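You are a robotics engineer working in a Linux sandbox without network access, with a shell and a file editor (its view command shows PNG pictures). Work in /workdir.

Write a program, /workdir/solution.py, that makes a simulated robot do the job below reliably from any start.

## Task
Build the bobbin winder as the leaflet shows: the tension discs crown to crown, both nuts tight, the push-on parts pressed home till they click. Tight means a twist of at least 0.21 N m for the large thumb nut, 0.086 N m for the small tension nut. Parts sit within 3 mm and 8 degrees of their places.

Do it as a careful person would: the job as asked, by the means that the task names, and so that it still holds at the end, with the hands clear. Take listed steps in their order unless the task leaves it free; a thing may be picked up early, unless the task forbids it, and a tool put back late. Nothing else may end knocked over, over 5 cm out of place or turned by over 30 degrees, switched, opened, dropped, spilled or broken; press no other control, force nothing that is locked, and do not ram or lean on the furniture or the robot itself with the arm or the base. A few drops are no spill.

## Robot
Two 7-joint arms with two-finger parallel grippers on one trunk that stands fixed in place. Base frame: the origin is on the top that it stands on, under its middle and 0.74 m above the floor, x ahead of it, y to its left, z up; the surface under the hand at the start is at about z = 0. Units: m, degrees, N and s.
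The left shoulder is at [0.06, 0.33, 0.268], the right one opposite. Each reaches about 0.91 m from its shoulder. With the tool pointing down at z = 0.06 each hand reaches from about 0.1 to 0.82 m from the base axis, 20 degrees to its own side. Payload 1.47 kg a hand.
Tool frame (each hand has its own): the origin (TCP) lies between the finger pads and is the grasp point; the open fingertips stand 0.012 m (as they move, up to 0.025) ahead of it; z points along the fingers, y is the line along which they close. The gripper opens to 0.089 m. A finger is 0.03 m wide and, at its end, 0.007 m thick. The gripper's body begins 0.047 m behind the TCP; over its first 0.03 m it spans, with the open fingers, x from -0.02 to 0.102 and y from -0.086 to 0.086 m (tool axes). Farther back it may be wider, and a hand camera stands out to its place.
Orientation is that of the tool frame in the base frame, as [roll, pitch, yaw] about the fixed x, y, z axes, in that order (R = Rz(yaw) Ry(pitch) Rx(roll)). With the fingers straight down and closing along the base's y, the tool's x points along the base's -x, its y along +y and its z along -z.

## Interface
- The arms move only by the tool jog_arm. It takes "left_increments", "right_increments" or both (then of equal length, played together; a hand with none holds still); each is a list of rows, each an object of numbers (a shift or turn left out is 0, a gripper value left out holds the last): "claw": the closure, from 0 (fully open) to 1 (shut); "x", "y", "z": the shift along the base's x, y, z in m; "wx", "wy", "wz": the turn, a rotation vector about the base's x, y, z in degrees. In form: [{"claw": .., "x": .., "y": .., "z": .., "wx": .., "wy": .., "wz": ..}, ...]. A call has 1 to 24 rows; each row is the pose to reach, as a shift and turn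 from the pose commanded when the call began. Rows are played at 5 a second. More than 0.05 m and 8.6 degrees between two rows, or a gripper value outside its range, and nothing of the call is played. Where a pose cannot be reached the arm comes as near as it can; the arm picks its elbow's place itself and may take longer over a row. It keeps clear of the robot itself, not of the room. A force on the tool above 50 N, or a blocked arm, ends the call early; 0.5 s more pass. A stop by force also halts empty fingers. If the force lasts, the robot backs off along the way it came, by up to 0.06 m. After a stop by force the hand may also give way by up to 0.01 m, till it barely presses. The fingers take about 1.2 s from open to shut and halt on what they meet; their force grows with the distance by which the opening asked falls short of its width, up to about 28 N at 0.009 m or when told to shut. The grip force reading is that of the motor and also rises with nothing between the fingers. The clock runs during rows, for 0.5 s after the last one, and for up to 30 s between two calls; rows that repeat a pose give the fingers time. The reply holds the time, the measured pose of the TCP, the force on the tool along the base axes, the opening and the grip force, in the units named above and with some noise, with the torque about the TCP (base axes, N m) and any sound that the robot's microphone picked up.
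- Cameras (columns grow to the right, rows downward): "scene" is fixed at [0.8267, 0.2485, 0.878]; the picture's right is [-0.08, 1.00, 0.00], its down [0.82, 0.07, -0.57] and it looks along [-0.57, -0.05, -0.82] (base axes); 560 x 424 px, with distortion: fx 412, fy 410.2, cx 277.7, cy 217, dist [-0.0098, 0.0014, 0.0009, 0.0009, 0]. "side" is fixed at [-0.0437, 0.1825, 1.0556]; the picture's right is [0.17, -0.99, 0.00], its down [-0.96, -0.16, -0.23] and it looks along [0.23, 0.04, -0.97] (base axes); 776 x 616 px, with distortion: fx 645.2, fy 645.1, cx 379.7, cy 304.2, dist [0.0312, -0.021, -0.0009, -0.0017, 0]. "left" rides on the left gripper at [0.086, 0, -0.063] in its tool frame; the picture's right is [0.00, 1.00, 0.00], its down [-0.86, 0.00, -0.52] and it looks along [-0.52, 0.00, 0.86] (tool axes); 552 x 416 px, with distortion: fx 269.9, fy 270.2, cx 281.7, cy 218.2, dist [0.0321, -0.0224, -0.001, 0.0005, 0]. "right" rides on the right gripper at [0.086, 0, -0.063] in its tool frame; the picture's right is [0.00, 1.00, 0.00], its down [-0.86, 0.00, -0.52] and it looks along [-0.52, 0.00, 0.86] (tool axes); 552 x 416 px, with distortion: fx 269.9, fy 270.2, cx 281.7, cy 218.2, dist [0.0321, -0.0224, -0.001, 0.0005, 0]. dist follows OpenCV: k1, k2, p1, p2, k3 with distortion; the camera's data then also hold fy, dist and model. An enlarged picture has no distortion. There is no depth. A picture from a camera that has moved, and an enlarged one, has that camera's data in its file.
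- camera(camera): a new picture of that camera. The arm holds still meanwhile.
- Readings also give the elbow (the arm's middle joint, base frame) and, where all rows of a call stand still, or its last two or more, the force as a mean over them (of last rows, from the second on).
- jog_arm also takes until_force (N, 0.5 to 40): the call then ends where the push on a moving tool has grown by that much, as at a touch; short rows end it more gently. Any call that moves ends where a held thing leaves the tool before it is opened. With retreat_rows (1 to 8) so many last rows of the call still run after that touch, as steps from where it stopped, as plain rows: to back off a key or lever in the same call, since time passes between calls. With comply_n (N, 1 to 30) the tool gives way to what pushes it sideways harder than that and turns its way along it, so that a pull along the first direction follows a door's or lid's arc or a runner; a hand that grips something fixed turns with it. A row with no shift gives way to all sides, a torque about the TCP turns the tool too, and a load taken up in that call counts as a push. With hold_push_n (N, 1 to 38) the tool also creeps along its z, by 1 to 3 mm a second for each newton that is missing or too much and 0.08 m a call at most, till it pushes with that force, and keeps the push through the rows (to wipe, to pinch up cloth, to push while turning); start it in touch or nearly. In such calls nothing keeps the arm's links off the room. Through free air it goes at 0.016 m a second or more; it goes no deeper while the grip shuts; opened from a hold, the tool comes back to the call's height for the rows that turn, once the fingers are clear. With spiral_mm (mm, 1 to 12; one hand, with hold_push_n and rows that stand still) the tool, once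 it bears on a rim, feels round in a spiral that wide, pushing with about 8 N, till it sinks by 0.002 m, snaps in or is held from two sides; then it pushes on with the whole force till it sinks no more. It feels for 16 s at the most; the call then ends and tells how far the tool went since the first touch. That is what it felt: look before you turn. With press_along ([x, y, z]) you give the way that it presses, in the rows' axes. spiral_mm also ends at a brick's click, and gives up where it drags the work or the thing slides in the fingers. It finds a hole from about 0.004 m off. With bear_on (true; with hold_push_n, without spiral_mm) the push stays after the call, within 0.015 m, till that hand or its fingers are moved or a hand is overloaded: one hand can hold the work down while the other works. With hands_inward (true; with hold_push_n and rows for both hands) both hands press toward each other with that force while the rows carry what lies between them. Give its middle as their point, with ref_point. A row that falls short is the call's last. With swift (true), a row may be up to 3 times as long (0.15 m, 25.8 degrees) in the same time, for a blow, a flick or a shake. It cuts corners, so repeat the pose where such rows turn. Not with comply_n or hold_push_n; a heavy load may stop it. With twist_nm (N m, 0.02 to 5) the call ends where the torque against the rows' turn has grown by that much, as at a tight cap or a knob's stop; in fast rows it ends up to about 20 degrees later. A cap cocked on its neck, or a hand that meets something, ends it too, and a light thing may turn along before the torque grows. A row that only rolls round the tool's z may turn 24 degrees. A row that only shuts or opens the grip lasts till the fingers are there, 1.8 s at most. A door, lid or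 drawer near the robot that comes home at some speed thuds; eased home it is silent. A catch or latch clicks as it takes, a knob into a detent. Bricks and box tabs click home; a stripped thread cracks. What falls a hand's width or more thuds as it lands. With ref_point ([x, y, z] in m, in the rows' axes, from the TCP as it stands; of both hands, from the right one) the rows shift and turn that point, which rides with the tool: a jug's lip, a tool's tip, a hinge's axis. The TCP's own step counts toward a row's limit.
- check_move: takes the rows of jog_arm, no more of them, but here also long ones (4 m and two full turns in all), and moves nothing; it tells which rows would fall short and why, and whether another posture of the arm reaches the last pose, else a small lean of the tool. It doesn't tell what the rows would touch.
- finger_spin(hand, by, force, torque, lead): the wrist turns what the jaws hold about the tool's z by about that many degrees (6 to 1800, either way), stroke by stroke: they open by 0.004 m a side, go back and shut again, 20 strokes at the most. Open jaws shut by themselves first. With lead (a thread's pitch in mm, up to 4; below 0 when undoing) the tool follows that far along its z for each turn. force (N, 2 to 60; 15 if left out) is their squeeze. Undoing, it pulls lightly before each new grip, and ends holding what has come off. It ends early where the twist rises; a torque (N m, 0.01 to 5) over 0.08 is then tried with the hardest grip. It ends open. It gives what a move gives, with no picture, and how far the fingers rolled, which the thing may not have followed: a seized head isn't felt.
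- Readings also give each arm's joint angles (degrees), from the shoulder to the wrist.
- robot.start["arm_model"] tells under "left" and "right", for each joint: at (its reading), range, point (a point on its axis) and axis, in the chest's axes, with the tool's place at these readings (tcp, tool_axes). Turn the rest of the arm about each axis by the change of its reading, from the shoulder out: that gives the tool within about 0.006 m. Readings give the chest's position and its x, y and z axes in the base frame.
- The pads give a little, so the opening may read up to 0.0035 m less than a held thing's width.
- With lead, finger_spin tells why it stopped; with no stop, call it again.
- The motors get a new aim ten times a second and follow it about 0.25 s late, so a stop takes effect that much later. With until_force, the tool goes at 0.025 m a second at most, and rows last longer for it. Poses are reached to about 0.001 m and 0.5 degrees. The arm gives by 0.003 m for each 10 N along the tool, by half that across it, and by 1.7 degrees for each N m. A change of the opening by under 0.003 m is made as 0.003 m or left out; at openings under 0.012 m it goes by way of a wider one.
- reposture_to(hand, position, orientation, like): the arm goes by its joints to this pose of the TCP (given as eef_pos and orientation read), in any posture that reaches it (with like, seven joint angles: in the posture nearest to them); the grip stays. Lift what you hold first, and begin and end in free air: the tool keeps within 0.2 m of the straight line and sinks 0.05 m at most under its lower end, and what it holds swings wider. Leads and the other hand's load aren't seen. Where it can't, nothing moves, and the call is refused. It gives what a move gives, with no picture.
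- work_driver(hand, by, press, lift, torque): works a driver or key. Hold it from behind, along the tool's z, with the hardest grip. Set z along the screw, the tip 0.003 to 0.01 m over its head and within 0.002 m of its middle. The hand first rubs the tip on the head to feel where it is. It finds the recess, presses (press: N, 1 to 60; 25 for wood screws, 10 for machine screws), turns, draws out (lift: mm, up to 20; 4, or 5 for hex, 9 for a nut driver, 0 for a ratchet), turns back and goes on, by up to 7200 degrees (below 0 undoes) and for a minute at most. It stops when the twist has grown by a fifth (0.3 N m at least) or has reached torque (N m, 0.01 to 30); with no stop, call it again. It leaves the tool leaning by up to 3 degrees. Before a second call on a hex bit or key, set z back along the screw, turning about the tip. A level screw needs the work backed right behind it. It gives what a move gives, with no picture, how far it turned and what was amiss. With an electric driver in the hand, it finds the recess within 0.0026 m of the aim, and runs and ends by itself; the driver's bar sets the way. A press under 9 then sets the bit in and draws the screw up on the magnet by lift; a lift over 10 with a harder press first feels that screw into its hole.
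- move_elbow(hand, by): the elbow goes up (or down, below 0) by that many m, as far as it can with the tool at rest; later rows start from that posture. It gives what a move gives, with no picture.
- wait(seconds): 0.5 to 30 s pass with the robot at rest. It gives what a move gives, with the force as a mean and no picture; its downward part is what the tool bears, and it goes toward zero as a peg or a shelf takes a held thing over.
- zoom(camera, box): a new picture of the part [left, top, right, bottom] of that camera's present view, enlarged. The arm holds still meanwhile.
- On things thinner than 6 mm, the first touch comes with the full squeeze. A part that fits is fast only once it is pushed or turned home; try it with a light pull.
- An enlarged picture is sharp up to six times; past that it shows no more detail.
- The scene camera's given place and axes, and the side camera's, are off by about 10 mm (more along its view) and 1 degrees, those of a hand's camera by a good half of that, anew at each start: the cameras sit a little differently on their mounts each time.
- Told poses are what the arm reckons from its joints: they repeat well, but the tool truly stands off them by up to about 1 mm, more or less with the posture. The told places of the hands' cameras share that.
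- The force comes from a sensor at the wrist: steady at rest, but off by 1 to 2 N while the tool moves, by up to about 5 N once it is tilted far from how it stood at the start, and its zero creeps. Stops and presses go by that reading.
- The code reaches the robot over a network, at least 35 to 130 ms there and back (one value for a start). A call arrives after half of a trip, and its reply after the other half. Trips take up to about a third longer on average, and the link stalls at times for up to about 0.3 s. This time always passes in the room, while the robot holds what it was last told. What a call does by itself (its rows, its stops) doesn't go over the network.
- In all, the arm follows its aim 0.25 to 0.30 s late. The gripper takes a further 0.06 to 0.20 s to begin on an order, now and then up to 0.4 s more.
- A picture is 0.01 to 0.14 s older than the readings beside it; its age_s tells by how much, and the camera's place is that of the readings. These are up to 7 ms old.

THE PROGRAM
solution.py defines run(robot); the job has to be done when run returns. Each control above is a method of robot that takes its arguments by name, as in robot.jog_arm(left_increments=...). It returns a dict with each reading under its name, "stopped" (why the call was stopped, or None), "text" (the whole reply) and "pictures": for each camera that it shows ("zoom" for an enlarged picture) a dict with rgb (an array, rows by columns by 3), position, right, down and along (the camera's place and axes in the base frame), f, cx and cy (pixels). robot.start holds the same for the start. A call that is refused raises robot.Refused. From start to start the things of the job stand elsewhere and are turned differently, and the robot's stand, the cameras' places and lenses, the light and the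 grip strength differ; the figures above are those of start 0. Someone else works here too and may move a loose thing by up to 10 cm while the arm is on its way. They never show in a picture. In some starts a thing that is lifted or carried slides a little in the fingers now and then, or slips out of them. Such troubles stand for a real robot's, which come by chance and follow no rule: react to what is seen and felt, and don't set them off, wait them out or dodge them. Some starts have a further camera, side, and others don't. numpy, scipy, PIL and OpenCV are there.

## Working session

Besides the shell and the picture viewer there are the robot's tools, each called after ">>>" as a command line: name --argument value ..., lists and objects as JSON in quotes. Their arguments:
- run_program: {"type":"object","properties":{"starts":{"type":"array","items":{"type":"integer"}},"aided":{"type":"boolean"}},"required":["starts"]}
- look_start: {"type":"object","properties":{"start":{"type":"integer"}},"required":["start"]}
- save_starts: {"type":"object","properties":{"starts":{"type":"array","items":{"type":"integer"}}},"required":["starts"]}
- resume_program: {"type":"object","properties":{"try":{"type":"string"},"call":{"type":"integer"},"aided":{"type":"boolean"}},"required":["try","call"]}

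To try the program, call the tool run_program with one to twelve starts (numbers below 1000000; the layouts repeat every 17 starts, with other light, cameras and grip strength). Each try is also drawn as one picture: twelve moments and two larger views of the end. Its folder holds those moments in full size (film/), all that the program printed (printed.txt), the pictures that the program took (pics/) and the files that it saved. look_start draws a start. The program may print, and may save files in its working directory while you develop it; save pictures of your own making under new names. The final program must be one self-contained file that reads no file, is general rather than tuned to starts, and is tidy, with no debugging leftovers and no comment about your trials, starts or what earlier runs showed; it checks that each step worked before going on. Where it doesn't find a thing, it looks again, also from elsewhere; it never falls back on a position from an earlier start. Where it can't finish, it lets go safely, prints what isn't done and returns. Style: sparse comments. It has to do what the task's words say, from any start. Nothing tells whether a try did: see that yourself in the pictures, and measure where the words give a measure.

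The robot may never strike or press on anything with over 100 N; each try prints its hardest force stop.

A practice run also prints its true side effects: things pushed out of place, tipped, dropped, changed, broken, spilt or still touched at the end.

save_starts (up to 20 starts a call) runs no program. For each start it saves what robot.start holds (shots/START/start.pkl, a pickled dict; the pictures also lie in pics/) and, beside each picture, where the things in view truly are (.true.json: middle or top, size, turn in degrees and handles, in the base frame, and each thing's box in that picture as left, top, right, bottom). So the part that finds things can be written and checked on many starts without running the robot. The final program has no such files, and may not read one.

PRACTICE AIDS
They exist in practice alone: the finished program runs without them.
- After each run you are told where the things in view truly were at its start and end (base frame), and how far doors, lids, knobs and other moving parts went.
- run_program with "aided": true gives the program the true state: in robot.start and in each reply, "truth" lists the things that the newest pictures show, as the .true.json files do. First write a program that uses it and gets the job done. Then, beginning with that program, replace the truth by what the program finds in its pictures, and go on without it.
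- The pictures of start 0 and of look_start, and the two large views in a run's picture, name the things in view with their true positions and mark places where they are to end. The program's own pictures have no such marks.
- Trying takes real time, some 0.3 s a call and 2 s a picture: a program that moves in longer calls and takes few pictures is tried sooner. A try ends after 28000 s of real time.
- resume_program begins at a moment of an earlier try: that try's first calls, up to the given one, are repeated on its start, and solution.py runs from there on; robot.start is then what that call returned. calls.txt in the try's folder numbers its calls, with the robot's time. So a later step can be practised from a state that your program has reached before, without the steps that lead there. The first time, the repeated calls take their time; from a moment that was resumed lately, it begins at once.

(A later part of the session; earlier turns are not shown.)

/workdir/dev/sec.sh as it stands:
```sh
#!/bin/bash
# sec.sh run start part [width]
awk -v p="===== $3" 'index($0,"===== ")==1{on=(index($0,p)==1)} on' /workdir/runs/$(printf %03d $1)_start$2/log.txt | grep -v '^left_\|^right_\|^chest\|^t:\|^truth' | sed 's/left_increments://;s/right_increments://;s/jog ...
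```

```bash
cd /workdir; dev/sec.sh 31 21 "lower disc" 250 | grep "seen\|MISHAP\|PICK\|view\|REARR" | head -24; echo; dev/sec.sh 31 38 "spool pin" 250 | grep "seen\|MISHAP\|PICK\|view\|REARR" | head -34; echo;  dev/sec.sh 31 55 "large nut" 250 | grep -B14 -A6 "fingers missed" | grep -v "wait sec" | cut -c1-200
```

```text
 view 141 right at [ 81. -95. 21.] 50.6
 seen [ 81. -95. 21.] [('lower disc', 59, np.float64(0.79), 0, [80.2, -94.9, 21.5]), ('upper disc', 29, np.float64(0.74), 0, [82.9, -92.7, 14.5])]
PRINT MISHAP 1407.4 the lower disc is not where it was
 view 142 right at [ 74. -36. 13.] 200
 view 143 right at [ 74. -36. 13.] 50.6
 seen [ 74. -36. 13.] [('spool pin', 37, np.float64(0.68), 97, [48.2, -19.4, 21.1])]
PRINT MISHAP 1415.3 the lower disc is not where it was
 view 144 right at [ 80. -95. 21.] 50.6
 seen [ 80. -95. 21.] [('lower disc', 60, np.float64(0.8), 0, [79.9, -95.1, 21.5]), ('upper disc', 28, np.float64(0.74), 0, [82.6, -92.8, 14.5])]
PICK lower disc right cost 3.3 lean 0 off [-0.27 -0.19 -0. ] [-0. 0. -0.] grip [ 0. 0. 21.95]
 view 145 right at [ 80. -95. 21.] 48.0
 view 146 right at [83. 98. 88.] 48.0
 view 147 right at [83. 98. 52.] 34
 view 148 right at [83. 98. 25.] 50.6

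 view 200 left at [52. 41. 8.] 200
 view 201 left at [52. 41. 8.] 116.60000000000001
 seen [52. 41. 8.] [('spool pin', 40, np.float64(0.49), 95, [36.8, 16.2, 7.7])]
PRINT MISHAP 1987.2 the spool pin is not where it was
 view 202 left at [190. -40. 35.] 116.60000000000001
 seen [190. -40. 35.] [('spool pin', 87, np.float64(0.64), 0, [189.5, -40.1, 35.1])]
PRINT MISHAP 2000.6 the spool pin is not where it was
 view 203 left at [ 52. 170. 8.] 200
 view 204 left at [ 52. 170. 8.] 116.60000000000001
 seen [ 52. 170. 8.] [('spool pin', 50, np.float64(0.49), 95, [51.9, 156.7, 7.7])]
PRINT MISHAP 2010.5 the spool pin is not where it was
 view 205 left at [189. -40. 35.] 116.60000000000001
 seen [189. -40. 35.] [('spool pin', 109, np.float64(0.73), 0, [189.9, -40.2, 35.1])]
PICK spool pin left cost 3.5 lean 20 off [ 0.4 -0.04 0. ] [-0. -0. -0.] grip [ 6.05 0. 50.35]
 view 206 left at [190. -41. 35.] 108.0
 view 207 left at [126. 44. 99.] 108.0
 view 208 left at [127. 45. 12.] 34
 view 209 left at [127. 45. 35.] 116.60000000000001

 view 180 right at [208. -17. 20.] 80
 seen [208. -17. 20.] []
 view 181 right at [170. 189. 20.] 80
 seen [170. 189. 20.] []
 [1846.2] reposture_to hand:right like:[64, 7, 0, 133, 0, 41, -96] -> [255.1 68.3 96.5] w88.8 F [-0.4 -0.5 -0.3] dq 1.0 | 
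 [1848.2] jog 2r:claw=0.56 -> [254.6 68.8 96.8] w38.4 F [-0.2 -0.5 -0.4] | 
 view 182 right at [254. 69. 8.] 52.800000000000004
 seen [254. 69. 8.] [('large nut', 77, np.float64(0.69), 0, [254.4, 69.8, 8.4])]
PICK large nut right cost 4.8 lean 0 off [-0.01 0.9 -0. ] [ 0. 0. -0.] grip [ 0. -0. 29.07]
 [1850.6] jog 2r:y=0.90 z=-49.00 wx=0.00 wy=0.00 -> [254.5 69.9 48.3] w38.4 F [-0.4 -0.6 -0.2] | 
 [1852.3] jog 5r:z=-16.00 until_force:4 -> [254.3 69.7 31.7] w38.4 F [-0.6 -0.8 -0.5] | 
 [1853.7] jog 4r:z=-3.00 until_force:3 -> [254.1 69.7 29.5] w38.4 F [-0.3 -0.4 -0.2] | 
 [1855.7] jog 3r:claw=1.00 -> [254.2 69.8 29.5] w0.0 F [-0.5 -0.3 -0.3] | 
PRINT MISHAP 1855.7 the fingers missed the large nut
 [1857.6] jog 2r:claw=0.56 -> [254.1 69.8 29.5] w38.8 F [-0.2 -0.3 -0.2] | 
 [1858.6] jog 2r:z=68.00 -> [253.9 69.4 97.3] w38.8 F [-0.3 -0.4 -0.5] | 
 [1860.2] reposture_to hand:right like:[71, -10, 0, 124, 0, 66, -109] -> [195.5 70. 252.9] w38.8 F [-0.2 -0.6 0. ] dq 2.0 | 
 [1862.1] jog 2r:claw=0.00 -> [195.7 70. 252.6] w88.8 F [-0.4 -0.6 -0.4] | 
 view 183 right at [254. 70. 8.] 300
```

```bash
cd /workdir; ls; ls src dev; cat build.sh; wc -l src/*
```

```text
build.sh
dev
kin0.py
lib0.py
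pics
runs
sheet.py
shots
solution.py
src
src_v1
start0
v
dev:
armfit.py
ba.py
ba0.pkl
ba2.pkl
ba2.py
data
easestats.py
ed.py
fitk.py
load.py
mast.py
meas.py
mkdata.py
parts_meas.py
plates.pkl
rec0.pkl
rec1.pkl
rect.py
resume0.py
rv.py
sec.sh
show.py
show_scan.py
sol_024.py
sol_cur.py
summ.py
t1.py
t_arm.py
t_arm2.py
t_board.py
t_board2.py
t_c.py
t_c2.py
t_cal.py
t_cal2.py
t_chk.py
t_conf.py
t_crops.py
t_disc.py
t_down.py
t_f.py
t_g2.py
t_gap.py
t_gp.py
t_grip.py
t_home.py
t_home2.py
t_k.py
t_lay.py
t_park.py
t_pin.py
t_pin2.py
t_plan.py
t_plan2.py
t_plate.py
t_rec.py
t_rec2.py
t_ring.py
t_s.py
t_seeds.py
t_slab.py
t_stage.py
t_tint.py
t_tip.py
t_tip2.py
t_tip3.py
t_w.py
t_x.py
trace.py
x_e1.py
x_e2.py
x_e3.py
x_grip.py
x_job.py
x_nudge.py
x_pose.py
x_roll.py
x_survey.py

src:
00_head.py
10_vision.py
20_arm.py
30_kit.py
40_find.py
45_parts.py
50_pick.py
60_job.py
#!/bin/bash
# build.sh [extra dev files...]; with extras the #L lines become code, without they are stripped (final build)
cd /workdir
if [ $# -gt 0 ]; then cat src/[0-9]*.py "$@" | sed 's/#L //' > solution.py; else cat src/[0-9]*.py | grep -v '#L ' > solution.py; fi
python3 -m py_compile solution.py && wc -l solution.py; rm -rf __pycache__
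    90 src/00_head.py
   344 src/10_vision.py
   456 src/20_arm.py
   130 src/30_kit.py
   182 src/40_find.py
   292 src/45_parts.py
   292 src/50_pick.py
   385 src/60_job.py
  2171 total
```

```bash
cd /workdir; cat src/00_head.py src/10_vision.py
```

```text
"""Builds the hand bobbin winder. Lengths are in mm, angles in degrees, poses are 4x4 frames."""
from collections import namedtuple

import cv2
import numpy as np
from scipy.optimize import linear_sum_assignment
from scipy.spatial.transform import Rotation

X, Y, Z = np.eye(3)


class Trouble(Exception):
    """A step did not work out."""


class Impasse(Exception):
    """A step did not work out, and trying again will not help."""


def retried(step, *arguments):
    for _ in range(3):
        try:
            return step(*arguments)
        except Trouble as mishap:
            trouble = str(mishap)
    raise Impasse(trouble)


def frame(at=(0, 0, 0), turn=(0, 0, 0)):
    pose = np.eye(4)
    pose[:3, :3] = Rotation.from_rotvec(np.array(turn, float), degrees=True).as_matrix()
    pose[:3, 3] = at
    return pose


def moved(pose, shift):
    return frame(shift) @ pose


def raised(poses, heights):
    poses = np.array(poses, float)
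    poses[..., 2, 3] += heights
    return poses


def shifted(pose, x):
    """A pose moved by x[:3] and turned about its own origin by x[3:], both in base axes."""
    turned = frame(turn=x[3:6]) @ pose
    turned[:3, 3] = place_of(pose) + x[:3]
    return turned


def apply(pose, points):
    return np.asarray(points, float) @ pose[:3, :3].T + pose[:3, 3]


def inverse(pose):
    return np.linalg.inv(pose)


def place_of(pose):
    return pose[..., :3, 3]


def axis_of(pose):
    return pose[..., :3, 2]


def norm(vectors):
    return np.linalg.norm(vectors, axis=-1)


def unit(vectors):
    return vectors / (norm(vectors)[..., None] + 1e-12)


def turn_between(start, end):
    return Rotation.from_matrix(end[:3, :3] @ start[:3, :3].T).as_rotvec(degrees=True)


def angle_between(a, b):
    return np.degrees(np.arctan2(norm(np.cross(a, b)), np.dot(a, b)))


def heading(vector):
    return np.degrees(np.arctan2(vector[1], vector[0]))


def tilt_of(pose):
    return angle_between(axis_of(pose), Z)


# ---------------------------------------------------------------- seeing

CAMERA_AT = np.array([86.0, 0, -63])
CAMERA = frame(CAMERA_AT, -31.15 * Y) @ frame(turn=90 * Z)
FINGER_HALF_WIDTH = 15


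def tip_reach(width):
    """How far the fingertips stand ahead of the TCP at this opening."""
    return np.sqrt(55 ** 2 - (width / 2 - 9) ** 2) - 29.7


class Solid:
    """A body of revolution, given by its outline in (radius, height), counterclockwise."""
    GRAIN = 0.1

    def __init__(self, outline):
        self.outline = np.array(outline, float)
        self.radius, self.height = self.outline.max(0)
        self.sides = np.roll(self.outline, -1, 0) - self.outline
        self.normals = unit(self.sides[:, ::-1] * [1, -1])
        mask = np.zeros((int(self.height / self.GRAIN) + 9, int(self.radius / self.GRAIN) + 5), np.uint8)
        cv2.fillPoly(mask, [np.round(self.outline / self.GRAIN + [0, 4]).astype(np.int32)], 1)
        self.mask = cv2.erode(mask, np.ones((3, 3), np.uint8)) > 0
        self.middle = (np.average(rows, weights=columns) - 4) * self.GRAIN * Z
        self.traced, self.stances = {}, self.find_stances()

    def find_stances(self):
        """The poses in which the body rests on a level, with its middle over the origin."""
        hull = cv2.convexHull(np.vstack([self.outline, self.outline * [-1, 1]]).astype(np.float32))[:, 0]
        found = []
        for a, b in zip(hull - self.middle[::2], np.roll(hull, -1, 0) - self.middle[::2]):
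            along = unit(b - a)
            down = a - along * (a @ along)
            if down[0] > -1e-3 and -(a @ along) > 1 < b @ along and norm(b - a) > 0.3 * norm(down):
                tilt = np.degrees(np.arctan2(abs(down[0]), -down[1]))
                found.append(frame(norm(down) * Z, tilt * Y) @ frame(-self.middle))
        return sorted(found, key=lambda pose: -pose[2, 2])

    def edges(self, eye):
        """Points, tangents and lengths of the rims and silhouettes that face an eye."""
        sight = eye - self.middle
        key = (int(angle_between(sight, Z) / 1.5), round(8 * np.log(norm(sight))))
        if key not in self.traced:
            slope = np.radians(1.5 * key[0] + 0.75)
            self.traced[key] = self.trace(self.middle + np.exp(key[1] / 8) * (np.sin(slope) * X + np.cos(slope) * Z))
        points, tangents, weights = self.traced[key]
        toward = unit(sight * [1, 1, 0] + 1e-6 * X)
        axes = np.array([toward, [-toward[1], toward[0], 0], Z])
        return points @ axes, tangents @ axes, weights

    def trace(self, eye):
        found = []
        for i, (r, z) in enumerate(self.outline):
            before, after, side = self.normals[i - 1], self.normals[i], self.sides[i]
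            if r > 0.1:
                count = int(np.clip(4 * r, 24, 96))
                angles = np.arange(count) * 2 * np.pi / count
                out = np.c_[np.cos(angles), np.sin(angles), 0 * angles]
                rim = r * out + z * Z
                front = [((eye - rim) * (n[0] * out + n[1] * Z)).sum(1) > 0 for n in (before, after)]
                crease = 0.4 * (before @ after < 0.85)
                weight = (front[0] != front[1]) + crease * (front[0] & front[1])
                found.append((rim, np.cross(Z, out), weight * 2 * np.pi * r / count))
            cosine = (after[0] * r + after[1] * (z - eye[2])) / (after[0] * np.hypot(*eye[:2]) + 1e-9)
            if abs(cosine) < 1 and r + side[0] / 2 > 0.1:
                count = int(norm(side) / 1.5) + 1
                line = self.outline[i] + (np.arange(count)[:, None] + 0.5) / count * side
                for angle in np.arctan2(eye[1], eye[0]) + np.arccos(cosine) * np.array([-1, 1]):
                    plane = np.array([[np.cos(angle), np.sin(angle), 0], Z])
                    found.append((line @ plane, np.tile(unit(side) @ plane, (count, 1)),
                                  np.full(count, norm(side) / count)))
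        points, tangents, weights = (np.concatenate(part) for part in zip(*found))
        keep = np.flatnonzero(weights > 0)
        keep = keep[~self.blocks(points[keep], eye)]
        return points[keep], tangents[keep], weights[keep]

    def blocks(self, points, eye):
        """Whether the body lies between each point and the eye."""
        rays = unit(eye - points)
        nearest = ((self.height / 2 * Z - points) * rays).sum(1)
        span = np.hypot(self.radius, self.height / 2)
        first = np.maximum(nearest - span, 0.4)
        steps = first[:, None] + np.maximum(nearest + span - first, 0)[:, None] * np.linspace(0, 1, 80)
        x, y, z = (points.T[..., None] + rays.T[..., None] * steps) / self.GRAIN
        rows = np.clip(z + 4.5, 0, self.mask.shape[0] - 1).astype(int)
        columns = np.minimum(np.sqrt(x * x + y * y) + 0.5, self.mask.shape[1] - 1).astype(int)
        return self.mask[rows, columns].any(1)


class Slab:
    """A flat board, with its origin in the middle of its top."""
    radius = 0

    def __init__(self, length, width, height):
        self.half, self.height = np.array([length, width, 0]) / 2, height

    def edges(self, eye):
        found = []
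        for out, along in ((X, Y), (-X, Y), (Y, X), (-Y, X)):
            line = out * self.half + np.linspace(-0.92, 0.92, 40)[:, None] * along * self.half
            facing, length = (eye - line[0]) @ out > 0, along @ self.half / 40
            found.append((line, np.tile(along, (40, 1)), np.full(40, length * (0.3 if facing else 1))))
            if facing:
                found.append((line - self.height * Z, np.tile(along, (40, 1)), np.full(40, length / 2)))
        return [np.concatenate(part) for part in zip(*found)]

    def blocks(self, points, eye):
        return np.zeros(len(points), bool)


class View:
    """A pinhole picture; of a hand camera also with the tool's pose and opening."""

    def __init__(self, picture, mount=np.eye(4), tool=None, width=None):
        self.rgb = np.asarray(picture['rgb'], np.float32)
        self.smooth = cv2.GaussianBlur(self.rgb, (0, 0), 0.9)
        self.f, self.centre = picture['f'], np.array([picture['cx'], picture['cy']])
        self.size = np.array(self.rgb.shape[1::-1])
        self.told = frame(1000 * np.asarray(picture['position']))
        axes = np.c_[picture['right'], picture['down'], picture['along']]
        self.told[:3, :3] = Rotation.from_matrix(axes).as_matrix()
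        self.tool, self.width, self.maps = tool, width, None
        if tool is not None:
            self.tool = frame(place_of(tool))
            self.tool[:3, :3] = self.told[:3, :3] @ CAMERA[:3, :3].T
            self.told = self.tool @ CAMERA
        self.set_mount(mount)

    def set_mount(self, mount):
        self.pose = self.told @ mount
        self.eye, self.back = place_of(self.pose), inverse(self.pose)

    def pixels(self, local):
        return local[..., :2] / np.maximum(local[..., 2:], 1) * self.f + self.centre

    def project(self, points):
        return self.pixels(apply(self.back, points))

    def on_level(self, pixel, z):
        ray = self.pose[:3, :3] @ np.r_[(pixel - self.centre) / self.f, 1]
        return self.eye + ray * (z - self.eye[2]) / min(ray[2], -1e-3)

    def scale_at(self, point):
        return self.f / apply(self.back, point)[2]

    def shows(self, points, margin=0):
        """Whether the points lie in the picture and not behind the camera's own fingers."""
        pixels = self.project(points)
        shown = ((pixels > 3 - margin) & (pixels < self.size - 4 + margin)).all(-1)
        if self.tool is not None:
            rays = apply(inverse(self.tool), points) - CAMERA_AT
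            for x in np.linspace(-1, 1, 3) * FINGER_HALF_WIDTH:
                share = (x - CAMERA_AT[0]) / np.minimum(rays[..., 0], -1e-6)
                at = CAMERA_AT + share[..., None] * rays
                shown &= ~((share < 1) & (abs(at[..., 1]) > self.width / 2 + 1.5)
                           & (abs(at[..., 1]) < self.width / 2 + 14 + np.maximum(-at[..., 2], 0))
                           & (at[..., 2] < tip_reach(self.width) + 1))
        return shown

    def sample(self, pixels):
        grid = pixels.reshape(len(pixels), -1, 2).astype(np.float32)
        colours = cv2.remap(self.smooth, grid[..., 0], grid[..., 1], cv2.INTER_CUBIC, borderMode=cv2.BORDER_REPLICATE)
        return np.maximum(colours, 0).reshape(*pixels.shape[:-1], 3)

    def edge_offsets(self, pixels, normals, reach):
        """Along each normal, the offset of the likeliest edge and how clear that edge is."""
        steps = np.arange(-reach - 1, reach + 1.01, 0.5)
        along = normals[:, ::-1] * [-1, 1]
        grid = (pixels[:, None, None] + steps[:, None, None] * normals[:, None, None]
                + np.array([-1.5, 0, 1.5])[:, None] * along[:, None, None])
        colours = self.sample(grid).mean(2)
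        slope = norm(colours[:, 2:] - colours[:, :-2]) / (colours.mean((1, 2))[:, None] + 20)
        peak = (slope[:, 1:-1] >= slope[:, 2:]) & (slope[:, 1:-1] > slope[:, :-2])
        steps = steps[2:-2]
        best = (np.sqrt(slope[:, 1:-1]) * peak * np.exp(-0.5 * (steps / (0.6 * reach)) ** 2)).argmax(1)
        rows = np.arange(len(pixels))
        a, b, c = (slope[rows, best + k] for k in range(3))
        offsets = steps[best] + 0.5 * np.clip(0.5 * (a - c) / np.minimum(a - 2 * b + c, -1e-9), -1, 1)
        return offsets, np.clip((b - 0.03) / 0.06, 0, 1) * peak[rows, best]

    def outline(self, solid, pose, others=(), margin=0):
        """The visible edges of a body: its own points, their pixels, normals and lengths."""
        points, tangents, weights = solid.edges(apply(inverse(pose), self.eye))
        world = apply(pose, points)
        keep = self.shows(world, margin)
        for other, other_pose in others:
            back = inverse(other_pose)
            keep[keep] = ~other.blocks(apply(back, world[keep]), apply(back, self.eye))
        pixels = self.project(world[keep])
        along = unit(self.project(apply(pose, points + 0.1 * tangents)[keep]) - pixels)
        return points[keep], pixels, along[:, ::-1] * [-1, 1], weights[keep]

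    def support(self, solid, pose, others=(), slack=0.25):
        """The share of a body's outline that lies on edges, and the outline's length."""
        _, pixels, normals, weights = self.outline(solid, pose, others)
        if len(pixels) < 8:
            return 0.0, 0.0
        reach = max(1.2, slack * self.scale_at(place_of(pose)))
        offsets, clear = self.edge_offsets(pixels, normals, np.ceil(2 * reach))
        return float((weights * clear) @ (abs(offsets) < reach) / weights.sum()), float(weights.sum())

    def edge_maps(self):
        """For eight directions, how clearly each pixel of a coarse copy lies on an edge."""
        if self.maps is None:
            shrink = min(1, 2.2 / self.scale_at(self.on_level(self.size / 2, 10)))
            small = cv2.GaussianBlur(cv2.resize(self.rgb, None, None, shrink, shrink, cv2.INTER_AREA), (0, 0), 0.7)
            dx, dy = (cv2.Sobel(np.log(small + 20), -1, *order, scale=1 / 8) for order in ((1, 0), (0, 1)))
            xx, xy, yy = (dx * dx).sum(2), (dx * dy).sum(2), (dy * dy).sum(2)
            floor, maps = 0.012 + 2 * np.median(np.sqrt(xx + yy)), []
            for angle in np.arange(8) * np.pi / 4:
                along = (xx - yy) * np.cos(angle) + 2 * xy * np.sin(angle)
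                energy = np.maximum(along - 0.4 * (xx + yy), 0).astype(np.float32)
                maps.append(np.pad(cv2.GaussianBlur(energy / (energy + floor ** 2), (0, 0), 0.8) - 0.3, 120))
            self.maps = shrink, np.array(maps, np.float32)
        return self.maps

    def slide(self, solid, pose, reach, others=()):
        """Slides a body on its level to where most of its outline lies on edges; returns that length and the pose."""
        shrink, maps = self.edge_maps()
        middle = apply(pose, solid.middle)
        span = int(min(reach * self.scale_at(middle) * shrink, 59))
        _, pixels, normals, weights = self.outline(solid, pose, others, margin=span / shrink)
        if len(pixels) < 8:
            return -np.inf, pose
        directions = np.round(np.arctan2(normals[:, 1], normals[:, 0]) * 8 / np.pi).astype(int) % 8
        columns, rows = np.round((pixels.T + 0.5) * shrink - 0.5).astype(int) + 120 - span
        windows = np.lib.stride_tricks.sliding_window_view(maps, (2 * span + 1,) * 2, (1, 2))
        scores = np.einsum('n,nij->ij', weights.astype(np.float32), windows[directions, rows, columns])
        row, column = np.unravel_index(scores.argmax(), scores.shape)
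        shift = (np.array([column, row]) - span) / shrink
        return float(scores.max()), moved(pose, self.on_level(self.project(middle) + shift, middle[2]) - middle)

    def colours_in(self, solid, pose):
        """A sample of the pixels inside a body's outline."""
        mask = np.zeros(self.rgb.shape[:2], np.uint8)
        cv2.fillConvexPoly(mask, cv2.convexHull(self.outline(solid, pose, margin=300)[1].astype(np.int32)), 1)
        return self.smooth[mask > 0][::7]

    def from_above(self, base, us, vs, z=0, hidden=None):
        """The picture laid onto a level, on a grid of a frame, and where the picture shows that level."""
        grid = apply(base, np.dstack([*np.meshgrid(us, vs), np.zeros((len(vs), len(us)))]))
        grid[..., 2] = z
        return self.sample(self.project(grid)), self.shows(grid) & (True if hidden is None else ~hidden(grid))


def fit(bodies, start, sigma, reaches, others=()):
    """Moves the parameters x till the outlines of bodies(x) = [(view, solid, pose), ...] lie on edges."""
    start, x = np.array(start, float), np.array(start, float)
    prior = np.diag(1 / np.array(sigma, float) ** 2)
    for reach in reaches:
        matches, listed = [], bodies(x)
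        for index, (view, solid, pose) in enumerate(listed):
            near = [(s, p) for v, s, p in listed if v is view and p is not pose] + list(others)
            near = [(s, p) for s, p in near if norm(place_of(p - pose)[:2]) < s.radius + solid.radius + s.height]
            points, pixels, normals, weights = view.outline(solid, pose, near)
            if len(points):
                scale = view.scale_at(place_of(pose))
                span = max(2.5, np.ceil(reach * scale))
                offsets, clear = view.edge_offsets(pixels, normals, span)
                matches.append((index, points, normals, pixels + normals * offsets[:, None],
                                weights * clear, np.full(len(points), span)))
        if not matches:
            break

        def misses(values):
            now = bodies(values)
            return np.concatenate([((now[i][0].project(apply(now[i][2], points)) - goal) * normals).sum(1)
                                   for i, points, normals, goal, _, _ in matches])

        weights, spans = (np.concatenate([match[k] for match in matches]) for k in (4, 5))
        miss = misses(x)
        slopes = np.array([(misses(x + 1e-3 * e) - miss) / 1e-3 for e in np.eye(len(x))]).T
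        step = np.zeros(len(x))
        for _ in range(8):
            trust = 2 * weights / spans ** 2 / (1 + ((miss + slopes @ step) / (0.35 * spans)) ** 2) ** 2
            step = -np.linalg.solve(slopes.T @ (slopes * trust[:, None]) + prior,
                                    slopes.T @ (trust * miss) + prior @ (x - start))
        x = x + step
    return x


def fit_from_afar(bodies, start, sigma, reach):
    """Like fit, but looks for each body by itself within this reach and goes by those that agree."""
    start, sigma, found = np.array(start, float), np.array(sigma, float), []
    for index, (view, solid, pose) in enumerate(bodies(start)):
        score, pose = view.slide(solid, pose, reach)
        if score > 2:
            found.append((index, view.project(apply(pose, solid.middle)), view.scale_at(place_of(pose))))

    def misses(x):
        now = bodies(x)
        return np.array([(now[i][0].project(apply(now[i][2], now[i][1].middle)) - pixel) / scale
                         for i, pixel, scale in found]).reshape(-1, 2)

    x = start
    for slack in np.geomspace(reach, 1.5, 12):
        miss = misses(x)
        trust = np.repeat(1 / (1 + (norm(miss) / slack) ** 2) ** 2, 2)
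        slopes = np.array([(misses(x + 1e-3 * e) - miss).ravel() / 1e-3 for e in np.eye(len(x))])
        x = x - np.linalg.solve(slopes * trust @ slopes.T + np.diag(sigma ** -2),
                                slopes * trust @ miss.ravel() + (x - start) / sigma ** 2)
    return x


def find_dark_slab(view, slab, z, hidden=None):
    """The contrast and pose of the best rectangle of this size that is darker than what lies round it."""
    middle, half = view.on_level(view.size / 2, z), 200
    grain = np.clip(1.5 / view.scale_at(middle), 1.5, 3.5)
    steps = np.arange(-half, half + 1) * grain
    image, shown = view.from_above(frame(middle), steps, steps, z, hidden)
    light = np.where(shown, np.log(image[..., :2].mean(2) + 8), np.nan).astype(np.float32)
    a, b = np.round(slab.half[:2] / grain).astype(int)
    best = (-1, None)
    for yaw in np.arange(0, 180, 2.0):
        warp = cv2.getRotationMatrix2D((half, half), yaw, 1)
        turned = cv2.warpAffine(light, warp, light.shape, borderValue=np.nan)
        score = 0
        for axis, offset, length in ((1, a, (1, 2 * b)), (0, b, (2 * a, 1))):
            for side in (-1, 1):
                rise = np.roll(turned, -side * (offset + 4), axis) - np.roll(turned, -side * (offset - 2), axis)
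                score = score + cv2.blur(np.nan_to_num(np.clip(rise, -0.2, 0.5)), length) * max(length)
        score = cv2.GaussianBlur(score / (2 * (a + b)), (0, 0), 1.5)
        row, column = np.unravel_index(score.argmax(), score.shape)
        if score[row, column] > best[0]:
            best = (float(score[row, column]), frame(middle, yaw * Z) @ frame((steps[column], steps[row], 0)))
    return best


def round_spots(view, size):
    """Pixels where edges of all directions gather within about size pixels; the strongest first."""
    light = np.log(view.smooth + 25)
    dx, dy = (cv2.Sobel(light, -1, *order, scale=1 / 8) for order in ((1, 0), (0, 1)))
    strength = np.sqrt((dx * dx + dy * dy).sum(2))
    floor = 2.5 * np.median(strength)
    gain = np.clip((strength - floor) / (floor + 0.02), 0, 1) / (strength ** 2 + 1e-9)
    xx, xy, yy = (cv2.GaussianBlur((a * b).sum(2) * gain, (0, 0), size) for a, b in ((dx, dx), (dx, dy), (dy, dy)))
    least = (xx + yy) / 2 - np.hypot((xx - yy) / 2, xy)
    window = np.ones((int(2.5 * size) | 1,) * 2, np.uint8)
    rows, columns = np.nonzero((least == cv2.dilate(least, window)) & (least > 0.015))
    return np.c_[columns, rows][np.argsort(-least[rows, columns])]
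```

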